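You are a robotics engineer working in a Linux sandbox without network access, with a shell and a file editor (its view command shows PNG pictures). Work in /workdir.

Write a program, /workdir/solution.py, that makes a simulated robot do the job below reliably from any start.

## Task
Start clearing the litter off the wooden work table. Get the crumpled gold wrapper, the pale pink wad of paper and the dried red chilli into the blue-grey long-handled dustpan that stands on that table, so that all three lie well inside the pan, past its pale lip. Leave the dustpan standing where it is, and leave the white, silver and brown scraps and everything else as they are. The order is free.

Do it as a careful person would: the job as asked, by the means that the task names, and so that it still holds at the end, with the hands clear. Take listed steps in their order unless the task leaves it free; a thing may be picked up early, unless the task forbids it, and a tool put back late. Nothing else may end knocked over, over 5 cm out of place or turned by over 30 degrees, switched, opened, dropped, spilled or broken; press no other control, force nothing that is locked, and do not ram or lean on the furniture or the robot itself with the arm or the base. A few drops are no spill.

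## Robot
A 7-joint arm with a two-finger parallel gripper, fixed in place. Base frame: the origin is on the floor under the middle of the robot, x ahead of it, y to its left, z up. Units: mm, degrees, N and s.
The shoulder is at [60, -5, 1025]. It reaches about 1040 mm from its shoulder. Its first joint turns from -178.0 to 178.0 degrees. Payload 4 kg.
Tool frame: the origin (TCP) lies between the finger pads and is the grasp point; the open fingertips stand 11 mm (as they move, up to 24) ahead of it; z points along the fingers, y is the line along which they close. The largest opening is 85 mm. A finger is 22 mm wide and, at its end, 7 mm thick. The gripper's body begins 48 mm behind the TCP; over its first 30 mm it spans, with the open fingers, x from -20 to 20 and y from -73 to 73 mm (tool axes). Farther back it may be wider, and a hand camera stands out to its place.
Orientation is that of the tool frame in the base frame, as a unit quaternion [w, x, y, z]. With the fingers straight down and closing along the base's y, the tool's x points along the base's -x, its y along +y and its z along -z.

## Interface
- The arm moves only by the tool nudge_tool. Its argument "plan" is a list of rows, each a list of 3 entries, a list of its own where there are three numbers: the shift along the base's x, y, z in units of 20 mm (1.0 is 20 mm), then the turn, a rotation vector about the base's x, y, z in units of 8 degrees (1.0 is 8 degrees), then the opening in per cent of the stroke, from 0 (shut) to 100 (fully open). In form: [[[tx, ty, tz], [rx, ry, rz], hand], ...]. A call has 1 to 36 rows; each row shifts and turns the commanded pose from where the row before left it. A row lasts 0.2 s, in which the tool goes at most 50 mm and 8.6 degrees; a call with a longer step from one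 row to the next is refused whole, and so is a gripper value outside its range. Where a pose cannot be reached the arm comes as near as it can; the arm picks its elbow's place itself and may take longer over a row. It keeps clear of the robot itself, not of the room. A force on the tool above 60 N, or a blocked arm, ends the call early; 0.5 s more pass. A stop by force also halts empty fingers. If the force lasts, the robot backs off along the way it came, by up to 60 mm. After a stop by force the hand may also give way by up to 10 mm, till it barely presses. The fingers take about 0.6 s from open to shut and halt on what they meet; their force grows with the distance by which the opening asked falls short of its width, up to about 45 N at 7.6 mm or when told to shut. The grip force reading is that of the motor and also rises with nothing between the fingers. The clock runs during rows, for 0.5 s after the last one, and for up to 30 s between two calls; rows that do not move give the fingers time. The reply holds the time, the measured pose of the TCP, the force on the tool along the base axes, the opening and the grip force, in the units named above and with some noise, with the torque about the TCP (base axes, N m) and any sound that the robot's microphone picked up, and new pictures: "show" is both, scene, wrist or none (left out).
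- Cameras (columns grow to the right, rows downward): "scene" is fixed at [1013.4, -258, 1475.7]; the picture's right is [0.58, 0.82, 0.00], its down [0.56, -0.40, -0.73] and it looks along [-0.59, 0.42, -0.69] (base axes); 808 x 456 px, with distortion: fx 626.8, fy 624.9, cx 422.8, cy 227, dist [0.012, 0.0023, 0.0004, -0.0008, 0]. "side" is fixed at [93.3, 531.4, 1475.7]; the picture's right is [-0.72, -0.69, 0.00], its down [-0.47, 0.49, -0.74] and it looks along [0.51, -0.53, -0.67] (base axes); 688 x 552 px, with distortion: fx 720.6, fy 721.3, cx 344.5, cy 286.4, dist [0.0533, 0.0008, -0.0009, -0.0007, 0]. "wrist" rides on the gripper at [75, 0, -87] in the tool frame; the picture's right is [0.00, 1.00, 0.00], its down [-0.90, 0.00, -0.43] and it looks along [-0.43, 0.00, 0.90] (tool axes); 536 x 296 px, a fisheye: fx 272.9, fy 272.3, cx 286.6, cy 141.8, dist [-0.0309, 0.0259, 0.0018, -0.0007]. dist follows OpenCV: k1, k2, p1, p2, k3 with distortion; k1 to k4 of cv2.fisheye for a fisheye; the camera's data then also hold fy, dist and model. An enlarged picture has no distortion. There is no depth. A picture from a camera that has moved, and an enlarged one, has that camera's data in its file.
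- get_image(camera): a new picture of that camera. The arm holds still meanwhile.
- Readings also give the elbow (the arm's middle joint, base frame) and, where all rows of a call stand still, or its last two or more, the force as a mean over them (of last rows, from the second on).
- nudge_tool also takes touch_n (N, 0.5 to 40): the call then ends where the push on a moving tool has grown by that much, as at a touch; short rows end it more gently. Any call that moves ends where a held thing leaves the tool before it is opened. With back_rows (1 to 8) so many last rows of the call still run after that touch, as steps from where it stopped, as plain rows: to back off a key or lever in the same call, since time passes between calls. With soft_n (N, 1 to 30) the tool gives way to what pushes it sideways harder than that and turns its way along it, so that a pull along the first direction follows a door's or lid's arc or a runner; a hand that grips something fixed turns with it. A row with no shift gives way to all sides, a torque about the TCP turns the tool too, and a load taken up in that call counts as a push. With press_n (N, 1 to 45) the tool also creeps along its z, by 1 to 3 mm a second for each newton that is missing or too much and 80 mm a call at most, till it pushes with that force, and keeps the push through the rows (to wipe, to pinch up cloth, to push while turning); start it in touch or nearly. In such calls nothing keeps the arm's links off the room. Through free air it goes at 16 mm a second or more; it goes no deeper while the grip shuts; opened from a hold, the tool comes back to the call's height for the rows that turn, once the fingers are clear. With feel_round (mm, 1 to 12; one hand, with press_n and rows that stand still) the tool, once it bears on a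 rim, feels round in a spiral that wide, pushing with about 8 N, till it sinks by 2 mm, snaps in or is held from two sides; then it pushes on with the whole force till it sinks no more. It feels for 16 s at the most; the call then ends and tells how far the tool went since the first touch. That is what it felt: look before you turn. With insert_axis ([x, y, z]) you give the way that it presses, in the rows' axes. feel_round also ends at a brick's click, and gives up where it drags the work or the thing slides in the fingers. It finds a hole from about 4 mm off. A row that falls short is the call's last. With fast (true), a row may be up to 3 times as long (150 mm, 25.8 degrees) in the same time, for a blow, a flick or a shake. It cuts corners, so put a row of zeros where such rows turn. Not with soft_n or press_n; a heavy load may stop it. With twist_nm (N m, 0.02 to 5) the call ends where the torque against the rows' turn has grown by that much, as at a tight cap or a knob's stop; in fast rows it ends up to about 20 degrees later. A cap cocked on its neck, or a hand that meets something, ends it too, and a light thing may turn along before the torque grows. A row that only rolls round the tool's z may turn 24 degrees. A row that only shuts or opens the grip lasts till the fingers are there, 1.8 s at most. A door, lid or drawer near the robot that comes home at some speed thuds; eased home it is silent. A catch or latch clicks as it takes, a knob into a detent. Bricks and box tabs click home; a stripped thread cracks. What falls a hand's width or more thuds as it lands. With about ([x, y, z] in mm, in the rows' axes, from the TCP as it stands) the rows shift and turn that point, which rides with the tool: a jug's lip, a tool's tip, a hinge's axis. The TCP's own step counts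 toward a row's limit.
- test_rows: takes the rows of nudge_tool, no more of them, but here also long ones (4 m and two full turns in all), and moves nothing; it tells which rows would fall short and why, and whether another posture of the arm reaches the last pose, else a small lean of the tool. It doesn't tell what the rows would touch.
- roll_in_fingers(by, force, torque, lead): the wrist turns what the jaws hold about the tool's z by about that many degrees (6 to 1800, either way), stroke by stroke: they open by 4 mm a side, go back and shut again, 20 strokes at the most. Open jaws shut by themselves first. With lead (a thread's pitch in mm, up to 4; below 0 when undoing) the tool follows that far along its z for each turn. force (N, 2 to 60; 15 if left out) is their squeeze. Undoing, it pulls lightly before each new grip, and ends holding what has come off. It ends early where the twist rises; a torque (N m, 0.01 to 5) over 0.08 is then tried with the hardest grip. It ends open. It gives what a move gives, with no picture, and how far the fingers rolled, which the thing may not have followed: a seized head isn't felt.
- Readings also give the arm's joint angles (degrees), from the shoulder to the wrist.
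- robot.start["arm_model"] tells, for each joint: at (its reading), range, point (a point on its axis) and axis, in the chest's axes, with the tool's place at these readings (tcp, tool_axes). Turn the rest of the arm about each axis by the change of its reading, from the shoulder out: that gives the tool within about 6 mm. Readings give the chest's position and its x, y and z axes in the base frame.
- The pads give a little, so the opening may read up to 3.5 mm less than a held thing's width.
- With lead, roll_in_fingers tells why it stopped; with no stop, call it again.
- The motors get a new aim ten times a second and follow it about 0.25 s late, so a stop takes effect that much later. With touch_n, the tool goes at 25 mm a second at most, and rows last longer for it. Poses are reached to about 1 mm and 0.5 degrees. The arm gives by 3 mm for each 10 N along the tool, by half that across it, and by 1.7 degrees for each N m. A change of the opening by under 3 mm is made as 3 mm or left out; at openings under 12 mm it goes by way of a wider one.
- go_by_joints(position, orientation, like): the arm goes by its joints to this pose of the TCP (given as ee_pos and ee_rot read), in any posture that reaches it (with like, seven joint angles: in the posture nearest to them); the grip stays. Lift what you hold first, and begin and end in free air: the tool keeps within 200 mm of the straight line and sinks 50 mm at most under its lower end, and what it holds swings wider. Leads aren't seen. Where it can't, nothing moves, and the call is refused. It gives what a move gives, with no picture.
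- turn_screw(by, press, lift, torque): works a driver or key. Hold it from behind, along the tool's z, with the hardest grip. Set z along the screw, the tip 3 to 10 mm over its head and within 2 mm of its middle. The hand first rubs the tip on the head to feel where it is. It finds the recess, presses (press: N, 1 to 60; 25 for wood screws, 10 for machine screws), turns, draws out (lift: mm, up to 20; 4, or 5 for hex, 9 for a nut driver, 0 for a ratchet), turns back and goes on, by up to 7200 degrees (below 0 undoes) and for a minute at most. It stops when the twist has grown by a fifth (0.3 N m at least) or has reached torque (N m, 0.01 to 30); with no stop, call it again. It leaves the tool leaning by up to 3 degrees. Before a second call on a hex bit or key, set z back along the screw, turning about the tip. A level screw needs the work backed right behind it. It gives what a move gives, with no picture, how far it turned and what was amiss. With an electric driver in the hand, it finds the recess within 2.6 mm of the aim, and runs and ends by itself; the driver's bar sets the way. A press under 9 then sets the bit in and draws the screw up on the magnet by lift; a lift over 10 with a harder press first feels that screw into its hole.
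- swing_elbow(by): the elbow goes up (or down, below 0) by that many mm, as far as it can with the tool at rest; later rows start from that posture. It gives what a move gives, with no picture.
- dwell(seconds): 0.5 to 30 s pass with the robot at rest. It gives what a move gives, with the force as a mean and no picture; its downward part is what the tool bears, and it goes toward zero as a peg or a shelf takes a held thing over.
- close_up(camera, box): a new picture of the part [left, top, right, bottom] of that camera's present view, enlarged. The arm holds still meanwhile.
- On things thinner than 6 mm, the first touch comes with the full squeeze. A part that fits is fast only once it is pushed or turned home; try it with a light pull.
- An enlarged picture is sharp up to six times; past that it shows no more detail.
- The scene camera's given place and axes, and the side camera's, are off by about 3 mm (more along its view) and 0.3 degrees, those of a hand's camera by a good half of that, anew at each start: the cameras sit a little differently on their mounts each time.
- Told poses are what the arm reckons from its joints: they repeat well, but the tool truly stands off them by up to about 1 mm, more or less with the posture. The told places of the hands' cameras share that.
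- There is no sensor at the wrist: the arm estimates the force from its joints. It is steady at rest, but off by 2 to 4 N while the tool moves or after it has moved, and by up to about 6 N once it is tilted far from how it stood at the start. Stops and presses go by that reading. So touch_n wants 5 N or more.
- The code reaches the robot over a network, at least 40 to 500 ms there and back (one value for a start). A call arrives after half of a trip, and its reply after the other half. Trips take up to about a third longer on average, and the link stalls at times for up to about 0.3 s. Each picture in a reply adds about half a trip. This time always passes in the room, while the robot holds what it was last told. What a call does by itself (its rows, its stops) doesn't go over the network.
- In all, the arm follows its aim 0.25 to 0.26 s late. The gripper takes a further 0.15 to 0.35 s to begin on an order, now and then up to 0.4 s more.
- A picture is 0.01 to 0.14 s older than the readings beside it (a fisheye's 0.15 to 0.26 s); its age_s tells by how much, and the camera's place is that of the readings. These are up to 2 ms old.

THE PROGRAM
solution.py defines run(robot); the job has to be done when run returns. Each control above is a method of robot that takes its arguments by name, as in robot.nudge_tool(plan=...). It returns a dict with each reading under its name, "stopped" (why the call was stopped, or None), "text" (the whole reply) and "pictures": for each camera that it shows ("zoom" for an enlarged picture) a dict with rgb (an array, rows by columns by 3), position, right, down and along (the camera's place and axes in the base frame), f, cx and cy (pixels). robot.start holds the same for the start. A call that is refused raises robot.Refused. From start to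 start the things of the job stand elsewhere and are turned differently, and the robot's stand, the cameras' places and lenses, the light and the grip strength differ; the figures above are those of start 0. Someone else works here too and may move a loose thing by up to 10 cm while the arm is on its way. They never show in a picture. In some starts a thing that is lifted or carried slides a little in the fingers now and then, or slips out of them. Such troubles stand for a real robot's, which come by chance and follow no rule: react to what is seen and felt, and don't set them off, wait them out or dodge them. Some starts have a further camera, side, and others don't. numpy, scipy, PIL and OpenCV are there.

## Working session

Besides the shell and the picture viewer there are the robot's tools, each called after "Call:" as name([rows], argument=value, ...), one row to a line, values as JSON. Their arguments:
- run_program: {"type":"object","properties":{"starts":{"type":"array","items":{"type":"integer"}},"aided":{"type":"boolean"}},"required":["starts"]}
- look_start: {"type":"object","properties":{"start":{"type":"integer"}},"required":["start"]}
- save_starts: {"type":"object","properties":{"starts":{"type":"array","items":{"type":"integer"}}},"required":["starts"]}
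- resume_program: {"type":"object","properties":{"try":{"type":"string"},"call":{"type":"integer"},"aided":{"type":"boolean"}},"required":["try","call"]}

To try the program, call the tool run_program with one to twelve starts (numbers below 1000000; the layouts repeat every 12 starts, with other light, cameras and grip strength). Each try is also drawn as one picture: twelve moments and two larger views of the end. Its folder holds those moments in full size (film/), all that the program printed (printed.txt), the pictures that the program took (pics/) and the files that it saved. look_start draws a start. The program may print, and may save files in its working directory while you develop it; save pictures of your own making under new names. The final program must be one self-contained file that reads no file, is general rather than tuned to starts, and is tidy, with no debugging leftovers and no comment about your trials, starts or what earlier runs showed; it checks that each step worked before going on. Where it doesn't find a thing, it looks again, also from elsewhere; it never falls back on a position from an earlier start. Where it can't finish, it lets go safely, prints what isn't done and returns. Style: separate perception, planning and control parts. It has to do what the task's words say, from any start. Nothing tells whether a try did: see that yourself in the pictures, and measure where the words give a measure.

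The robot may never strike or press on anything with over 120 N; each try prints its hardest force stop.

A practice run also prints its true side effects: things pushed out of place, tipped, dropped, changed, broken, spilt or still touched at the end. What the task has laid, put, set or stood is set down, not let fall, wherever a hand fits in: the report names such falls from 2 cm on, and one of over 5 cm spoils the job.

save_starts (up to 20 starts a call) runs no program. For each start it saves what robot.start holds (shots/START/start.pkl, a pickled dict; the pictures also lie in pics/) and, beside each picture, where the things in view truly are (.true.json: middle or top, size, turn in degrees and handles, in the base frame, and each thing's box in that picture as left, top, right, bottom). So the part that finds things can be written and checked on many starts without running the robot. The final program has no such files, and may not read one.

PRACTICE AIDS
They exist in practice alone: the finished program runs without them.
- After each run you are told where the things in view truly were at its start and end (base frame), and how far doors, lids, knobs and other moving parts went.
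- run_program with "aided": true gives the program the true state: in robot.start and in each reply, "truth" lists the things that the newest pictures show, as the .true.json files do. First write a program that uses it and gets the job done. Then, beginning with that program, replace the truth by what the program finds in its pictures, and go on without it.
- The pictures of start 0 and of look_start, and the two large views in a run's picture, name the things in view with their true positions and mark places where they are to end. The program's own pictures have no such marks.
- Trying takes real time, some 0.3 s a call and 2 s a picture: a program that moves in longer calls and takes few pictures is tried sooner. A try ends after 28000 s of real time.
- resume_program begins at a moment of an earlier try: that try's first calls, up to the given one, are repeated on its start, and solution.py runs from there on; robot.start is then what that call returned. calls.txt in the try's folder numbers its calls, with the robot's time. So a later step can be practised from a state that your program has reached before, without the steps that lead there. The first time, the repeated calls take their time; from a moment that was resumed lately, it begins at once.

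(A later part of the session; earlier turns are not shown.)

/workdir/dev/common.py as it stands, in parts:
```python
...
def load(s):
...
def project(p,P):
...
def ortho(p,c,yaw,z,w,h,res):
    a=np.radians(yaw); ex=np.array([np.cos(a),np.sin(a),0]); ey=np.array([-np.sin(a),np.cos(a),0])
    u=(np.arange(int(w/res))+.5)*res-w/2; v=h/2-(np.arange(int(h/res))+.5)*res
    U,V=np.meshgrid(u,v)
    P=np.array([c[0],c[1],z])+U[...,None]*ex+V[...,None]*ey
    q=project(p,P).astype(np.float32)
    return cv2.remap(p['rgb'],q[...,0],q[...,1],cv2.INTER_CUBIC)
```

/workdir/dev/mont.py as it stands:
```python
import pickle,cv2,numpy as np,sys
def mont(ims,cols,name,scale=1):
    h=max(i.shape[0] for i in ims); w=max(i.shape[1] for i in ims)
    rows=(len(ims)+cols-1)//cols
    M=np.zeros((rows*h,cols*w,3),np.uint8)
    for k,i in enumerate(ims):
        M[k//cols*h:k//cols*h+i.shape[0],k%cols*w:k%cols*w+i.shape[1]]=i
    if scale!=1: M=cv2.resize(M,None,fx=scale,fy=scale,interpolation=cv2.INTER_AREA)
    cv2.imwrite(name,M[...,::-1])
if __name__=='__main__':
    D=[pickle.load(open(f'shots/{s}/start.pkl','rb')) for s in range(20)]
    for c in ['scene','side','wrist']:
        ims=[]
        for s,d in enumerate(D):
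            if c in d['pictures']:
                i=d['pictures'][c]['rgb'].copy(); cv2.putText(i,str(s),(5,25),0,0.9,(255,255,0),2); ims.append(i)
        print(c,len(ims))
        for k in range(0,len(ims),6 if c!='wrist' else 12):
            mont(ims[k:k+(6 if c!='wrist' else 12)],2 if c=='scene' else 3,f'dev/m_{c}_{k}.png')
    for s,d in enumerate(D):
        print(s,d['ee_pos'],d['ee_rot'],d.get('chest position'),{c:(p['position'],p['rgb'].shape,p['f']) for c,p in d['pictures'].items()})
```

View /workdir/dev/hand.png

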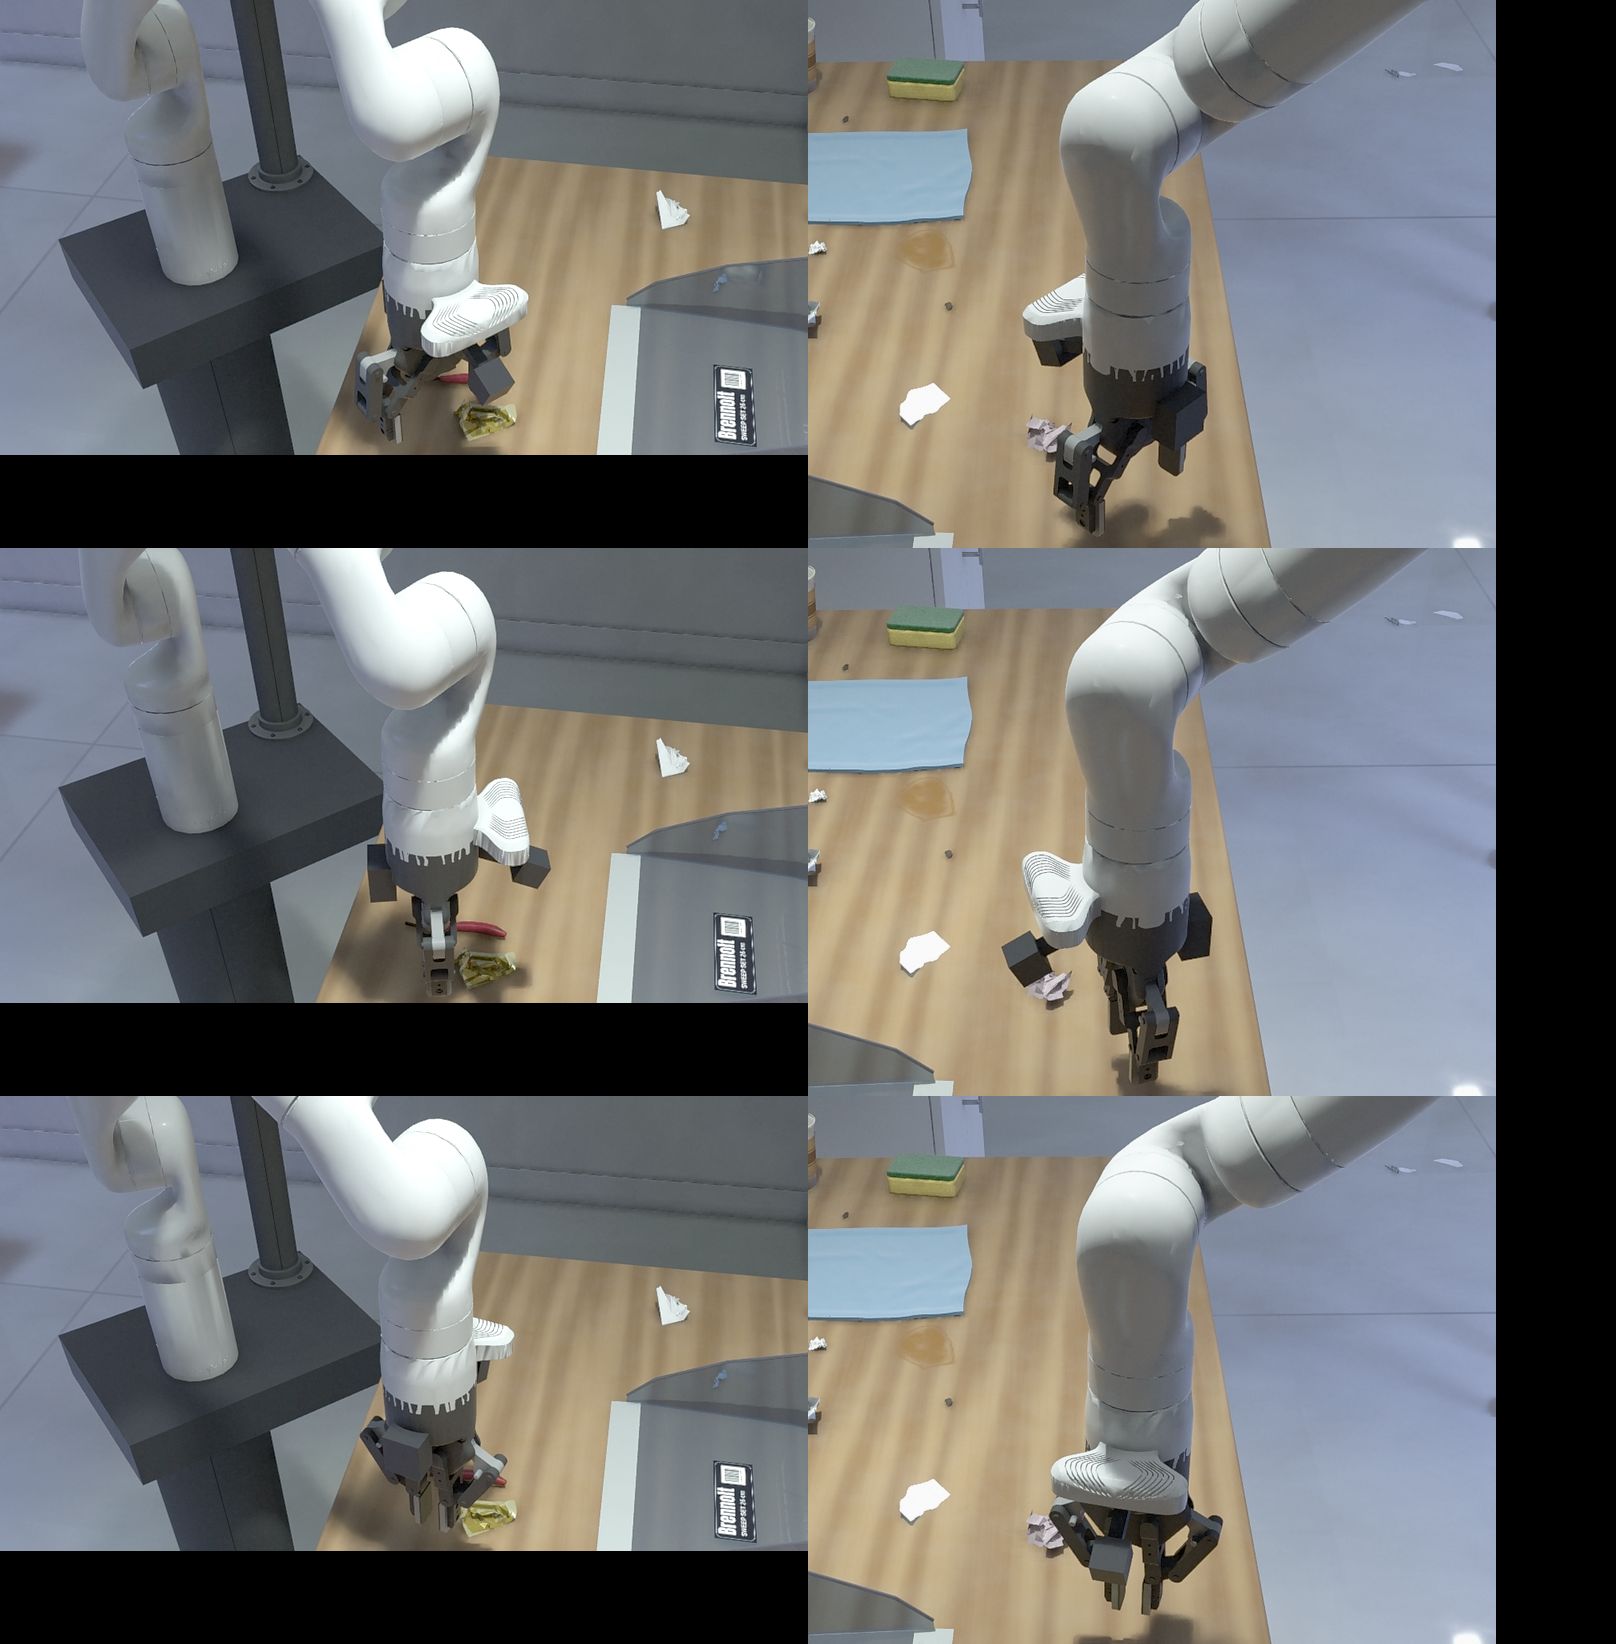

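```bash
cd /workdir; cat > dev/crops.py <<'E'
from common import *
def tableframe(s,T):
    pan=T['pan']
    if s%12==7: return np.array([707.,325.]),-45.
    return np.array(pan['top'][:2]),pan['yaw']
def toworld(s,T,xy):
    o,y=tableframe(s,T); a=np.radians(y); return o+np.array([[np.cos(a),-np.sin(a)],[np.sin(a),np.cos(a)]])@np.array(xy,float)
OTH={'w1':(-310,-69),'w2':(250,170),'scrap':(300,-85),'foil':(430,71),'w3':(140,360),'stain':(570,-60),'sponge':(985,-20)}
if __name__=='__main__':
  rows=[]
  for s in range(12,36):
    d,T=load(s)
    c=['scene','side','wrist'][s%3] if s%3<2 else 'scene'
    p=d['pictures'][c]; r=[]
    for n,pos in [(n,T[n]['centre'][:2]) for n in ['dried chilli','toffee wrapper','paper wad']]+[(k,toworld(s,T,v)) for k,v in list(OTH.items())[:4]]:
        r.append(ortho(p,pos,0,790,120,120,1.0))
    rows.append(np.hstack(r))
  mont(rows,2,'dev/crops.png')
E
cd dev; python3 -c "
import os; os.chdir('/workdir'); exec(open('dev/crops.py').read().replace('from common','import sys; sys.path.insert(0,\"dev\")\nfrom common'))"; python3 -c "import matplotlib; print(matplotlib.__version__)"; python3 -c "import sklearn"; python3 -c "import torch"
```

```text
Traceback (most recent call last):
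  File "<string>", line 1, in <module>
    import matplotlib; print(matplotlib.__version__)
    ^^^^^^^^^^^^^^^^^
ModuleNotFoundError: No module named 'matplotlib'
Traceback (most recent call last):
  File "<string>", line 1, in <module>
    import sklearn
ModuleNotFoundError: No module named 'sklearn'
Traceback (most recent call last):
  File "<string>", line 1, in <module>
    import torch
ModuleNotFoundError: No module named 'torch'
```

View /workdir/dev/crops.png

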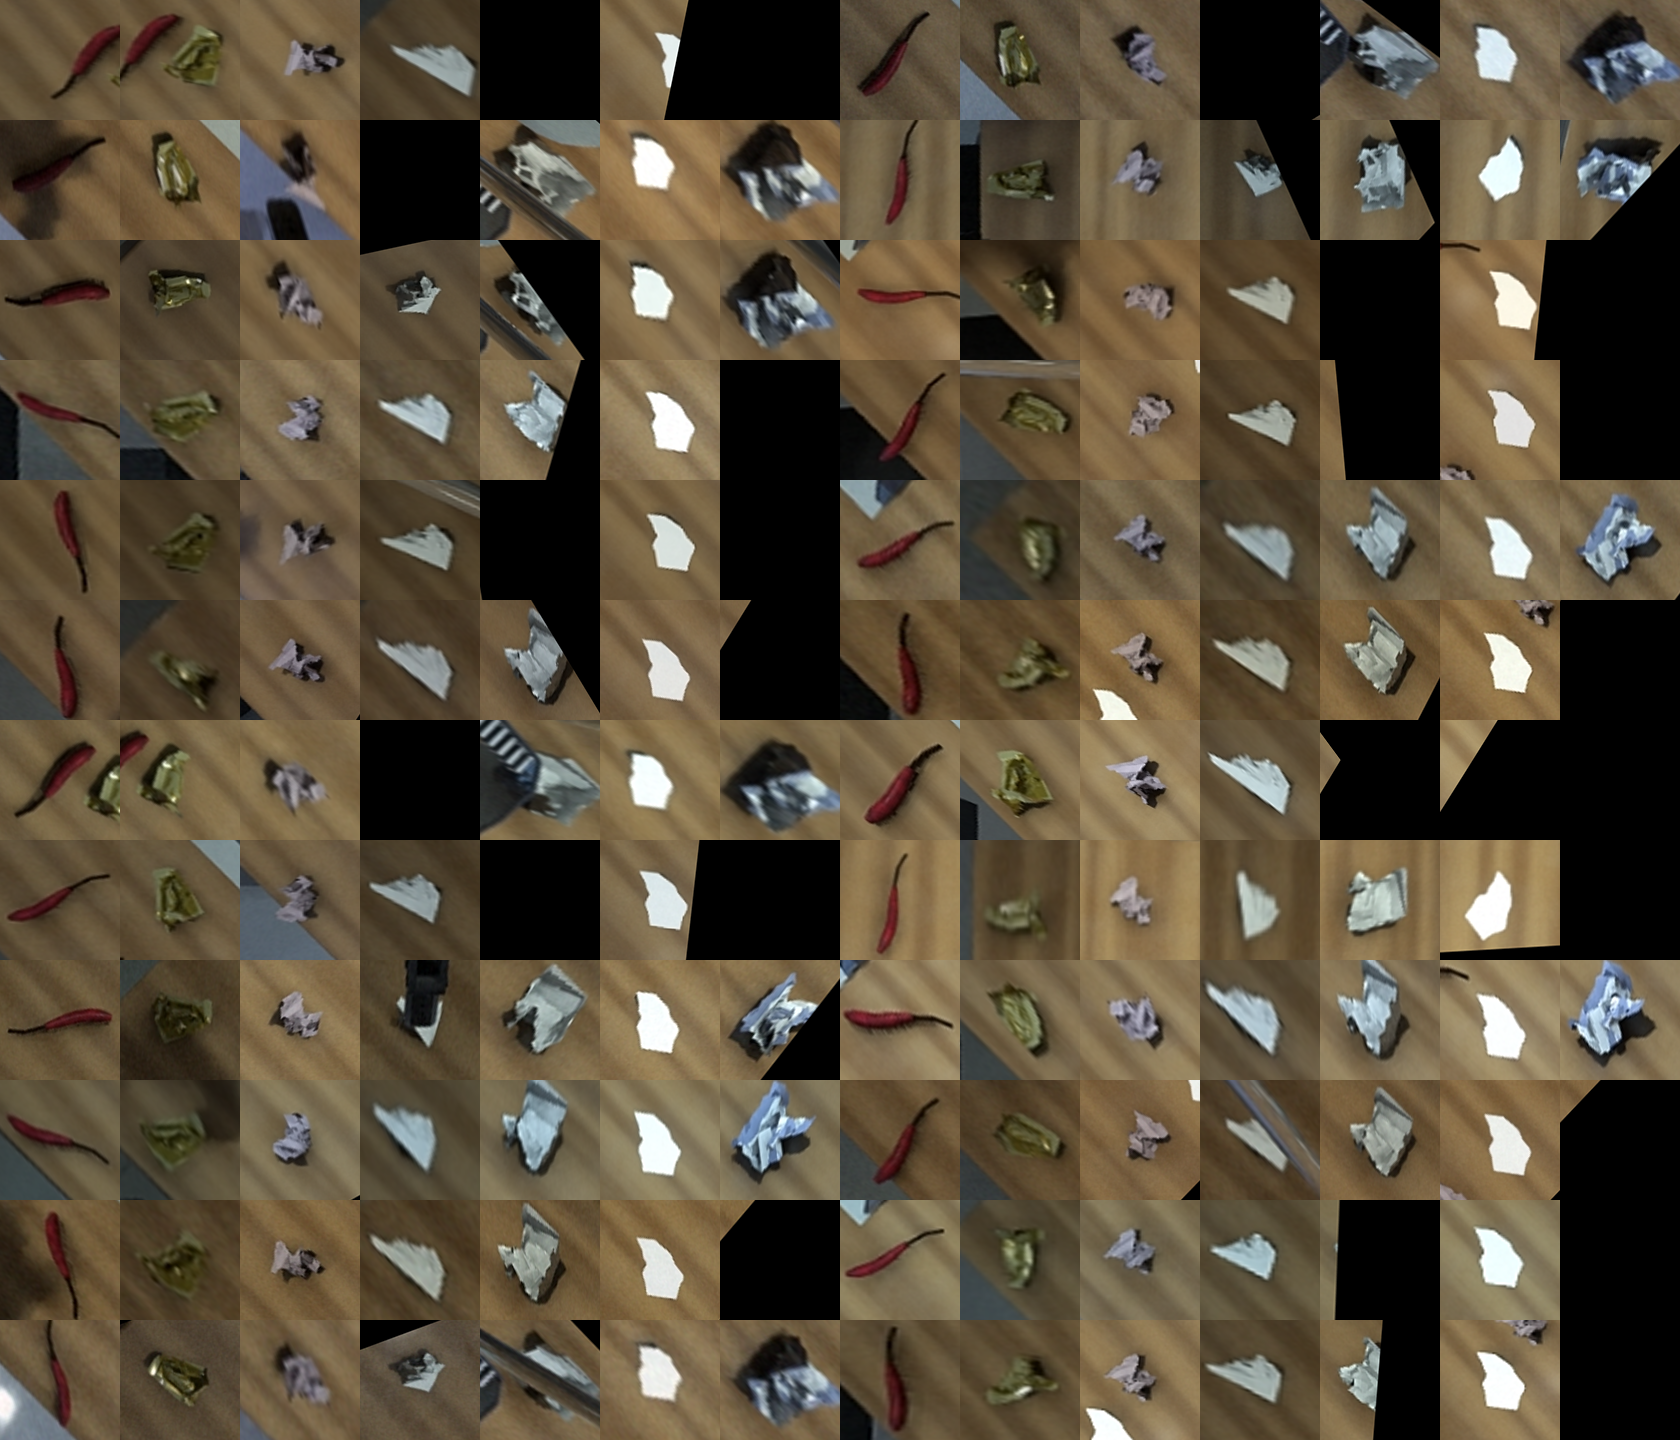

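```bash
cd /workdir; cat > dev/chroma.py <<'E'
import sys; sys.path.insert(0,'/workdir/dev')
from crops import *
def ch(im):
    L=np.log(im.astype(np.float32)+4); return np.stack([L[...,0]-L[...,1],L[...,2]-L[...,1],L.mean(-1)],-1)
def px(u,v): return (np.clip((u+0.6)*500,0,999).astype(int),np.clip((1.1-v)*500,0,899).astype(int))
M=np.full((900,1000,3),255,np.uint8); M2=M.copy()
col={'dried chilli':(220,0,0),'toffee wrapper':(150,170,0),'paper wad':(255,0,255),'w1':(0,200,200),'w2':(0,120,120),'scrap':(0,0,0),'foil':(0,0,255),'wood':(200,140,80),'lip':(0,255,0),'pan':(120,120,120),'stain':(255,120,0),'floor':(150,150,255)}
W=[]
rng=np.random.default_rng(0)
for s in range(60):
    d,T=load(s)
    for c,p in d['pictures'].items():
        o,y=tableframe(s,T)
        A=ortho(p,toworld(s,T,(50,-260)),y,780,850,240,2); C=ch(A)[A.sum(-1)>40]
        C=C[(C[:,0]>0.05)&(C[:,1]<-0.1)]
        if len(C)<3000: continue
        w=np.median(C,0); W.append(w)
        def add(n,C):
            C=C-w
            if len(C)==0: return
            k=C[rng.integers(len(C),size=30)]; x,yy=px(k[:,0],k[:,1]); M[yy,x]=col[n];M[yy,np.clip(x+1,0,999)]=col[n]
            m=np.median(C,0); x,yy=px(m[:1],m[1:2]); cv2.circle(M2,(int(x[0]),int(yy[0])),3,col[n],-1)
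        add('wood',C)
        for n,pos in [(n,T[n]['centre'][:2]) for n in ['dried chilli','toffee wrapper','paper wad']]+[(k,toworld(s,T,OTH[k])) for k in ['w1','w2','scrap','foil','stain']]:
            sz=(30,6) if n=='dried chilli' else (18,18); yaw=T[n]['yaw'] if n in T else 0
            if c=='wrist' and project(p,[*pos,790])[1]>170: continue
            A=ortho(p,pos,yaw,{'dried chilli':788,'stain':780,'scrap':781}.get(n,796),*sz,1.0)
            if A.sum(-1).min()>0: add(n,ch(A).reshape(-1,3))
        pan=T['pan']; a=np.radians(pan['yaw']); ey=np.array([-np.sin(a),np.cos(a)])
        for n,yy in [('lip',-112),('pan',-55)]:
            A=ortho(p,pan['top'][:2]+ey*yy,pan['yaw'],783,100,14,1.0)
            if A.sum(-1).min()>0 and c!='wrist': add(n,ch(A).reshape(-1,3))
for I in (M,M2):
    for u in np.arange(-0.6,1.4,0.2):
        x,_=px(np.array([u]),np.array([0])); cv2.line(I,(int(x[0]),0),(int(x[0]),900),(225,225,225)); cv2.putText(I,f'{u:.1f}',(int(x[0]),890),0,0.45,(0,0,0))
    for v in np.arange(-0.6,1.2,0.2):
        _,y=px(np.array([0]),np.array([v])); cv2.line(I,(0,int(y[0])),(1000,int(y[0])),(225,225,225)); cv2.putText(I,f'{v:.1f}',(2,int(y[0])),0,0.45,(0,0,0))
    for k,(n,cc) in enumerate(col.items()): cv2.putText(I,n,(820,20+18*k),0,0.5,cc,2)
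mont([M,M2],2,'dev/chroma.png')
W=np.array(W); print(np.percentile(W,[0,5,50,95,100],axis=0))
E
python3 dev/chroma.py
```

```text
[[ 0.07320356 -0.47762752  4.16948795]
 [ 0.10692434 -0.44001193  4.39880619]
 [ 0.17662334 -0.35667515  4.54800367]
 [ 0.23621283 -0.26826382  4.76565619]
 [ 0.31745434 -0.21667099  5.03253174]]
```

View /workdir/dev/chroma.png

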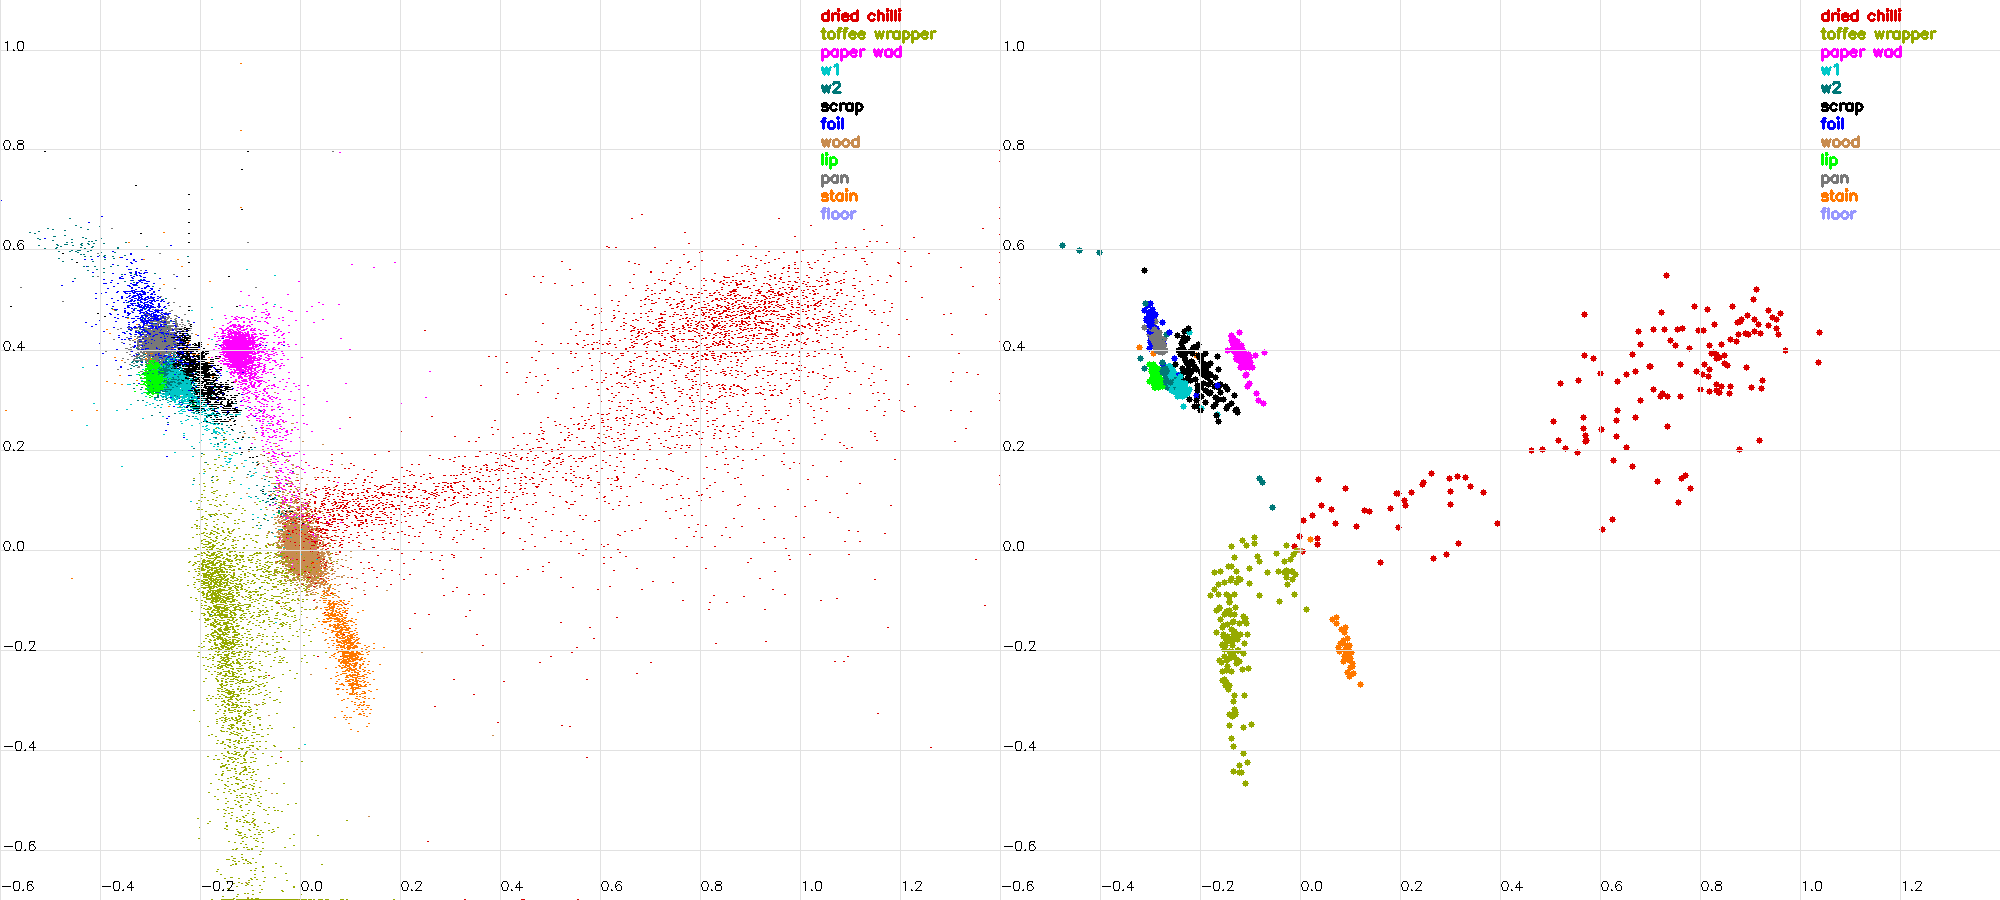

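```bash
cd /workdir; cat > dev/t1.py <<'E'
import sys; sys.path.insert(0,'/workdir/dev')
from crops import *
np.set_printoptions(precision=2,suppress=True,linewidth=200)
def ch(im):
    L=np.log(im.astype(np.float32)+4); return np.stack([L[...,0]-L[...,1],L[...,2]-L[...,1],L[...,1]],-1)
def woodref(im):
    C=ch(cv2.GaussianBlur(im,(0,0),1)).reshape(-1,3); C=C[(C[:,0]>0.0)&(C[:,0]<0.45)&(C[:,1]<-0.14)&(C[:,1]>-0.6)]; return np.median(C,0),len(C)
out={}
for s in range(60):
    d,T=load(s); pan=T['pan']; a=np.radians(pan['yaw']); ey=np.array([-np.sin(a),np.cos(a)]); ex=np.array([np.cos(a),np.sin(a)])
    if d['joint angles'][1]<5 or abs(d['joint angles'][2])>65: print(s,d['joint angles'],d['ee_pos'])
    for c in ['scene','side']:
        p=d['pictures'][c]; w,_=woodref(p['rgb'])
        for n,(x,y,sx,sy) in dict(lip=(0,-112,100,14),floor=(0,-55,100,30),back=(0,55,100,30),bar=(-35,1,10,10),text=(14,-6,40,5),dark=(14,12,40,5),apron=(0,-150,100,14)).items():
            A=ortho(p,pan['top'][:2]+ey*y+ex*x,pan['yaw'],783,sx,sy,1.0)
            if A.sum(-1).min()>0: out.setdefault(n,[]).append(np.median(ch(A).reshape(-1,3),0)-w)
for n,v in out.items(): print(n,np.percentile(v,[5,50,95],axis=0).T.round(2).tolist())
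for f in sorted(glob.glob('runs/00[456]_start0/pics/*wrist.png'))+sorted(glob.glob('runs/006_start0/pics/*zoom.png')): print(f,woodref(cv2.imread(f)[...,::-1]))
mont([cv2.imread(f)[...,::-1] for f in sorted(glob.glob('runs/00[56]_start0/pics/*wrist.png'))][1:],3,'dev/w.png')
E
python3 dev/t1.py
```

```text
1 [127.9, -50.9, 74.9, 93.9, 49.5, 99.2, 129.5] [459.3, -6.9, 1040.0]
13 [-133.9, -40.3, -77.4, 92.9, -39.5, 95.8, -124.4] [427.0, -48.0, 1060.1]
15 [124.1, -44.2, 81.6, 93.1, 43.8, 93.5, 137.6] [460.2, -18.1, 1045.7]
25 [-44.9, 33.4, -79.8, 80.0, 32.8, 92.7, 148.8] [478.8, 0.5, 1088.9]
38 [-35.5, 24.2, -74.8, 89.2, 23.4, 84.5, 139.8] [425.3, 101.8, 1074.1]
42 [127.7, -44.6, 77.4, 87.9, 44.2, 100.3, 134.7] [459.9, -1.2, 1079.7]
47 [118.0, -38.2, 78.3, 94.4, 37.5, 93.7, 140.1] [426.8, -15.3, 1074.0]
50 [126.8, -50.7, 75.0, 93.6, 49.2, 99.3, 130.7] [459.5, -14.2, 1042.0]
lip [[-0.29, -0.28, -0.27], [0.32, 0.34, 0.36], [0.44, 0.51, 0.66]]
floor [[-0.29, -0.28, -0.27], [0.39, 0.41, 0.43], [-0.42, -0.32, -0.18]]
back [[-0.29, -0.28, -0.27], [0.39, 0.41, 0.44], [-0.49, -0.34, -0.15]]
bar [[-0.29, -0.26, -0.23], [0.32, 0.34, 0.39], [0.19, 0.39, 0.7]]
text [[-0.28, -0.27, -0.24], [0.35, 0.38, 0.43], [0.25, 0.59, 0.73]]
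dark [[-0.39, -0.29, -0.25], [0.4, 0.46, 0.63], [-1.72, -0.73, 0.16]]
apron [[-0.01, -0.0, 0.01], [-0.02, -0.01, 0.0], [-0.14, 0.08, 0.24]]
runs/004_start0/pics/000_wrist.png (array([ 0.18, -0.36,  4.6 ], dtype=float32), 59854)
runs/004_start0/pics/004_wrist.png (array([ 0.18, -0.35,  4.67], dtype=float32), 59171)
runs/004_start0/pics/006_wrist.png (array([ 0.18, -0.35,  4.7 ], dtype=float32), 60884)
runs/005_start0/pics/000_wrist.png (array([ 0.18, -0.36,  4.6 ], dtype=float32), 59854)
runs/005_start0/pics/004_wrist.png (array([ 0.18, -0.35,  4.57], dtype=float32), 91677)
runs/005_start0/pics/035_wrist.png (array([ 0.18, -0.35,  4.62], dtype=float32), 95810)
runs/006_start0/pics/038_wrist.png (array([ 0.18, -0.36,  4.45], dtype=float32), 102106)
runs/006_start0/pics/042_wrist.png (array([ 0.18, -0.36,  4.52], dtype=float32), 115482)
runs/006_start0/pics/045_wrist.png (array([ 0.17, -0.34,  4.51], dtype=float32), 91321)
runs/006_start0/pics/040_zoom.png (array([ 0.18, -0.36,  4.57], dtype=float32), 63521)
runs/006_start0/pics/041_zoom.png (array([ 0.19, -0.36,  4.67], dtype=float32), 129207)
runs/006_start0/pics/043_zoom.png (array([ 0.18, -0.36,  4.55], dtype=float32), 64389)
runs/006_start0/pics/044_zoom.png (array([ 0.18, -0.36,  4.78], dtype=float32), 131308)
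runs/006_start0/pics/047_zoom.png (array([ 0.18, -0.36,  4.58], dtype=float32), 65526)
runs/006_start0/pics/048_zoom.png (array([ 0.18, -0.36,  4.78], dtype=float32), 132970)
```

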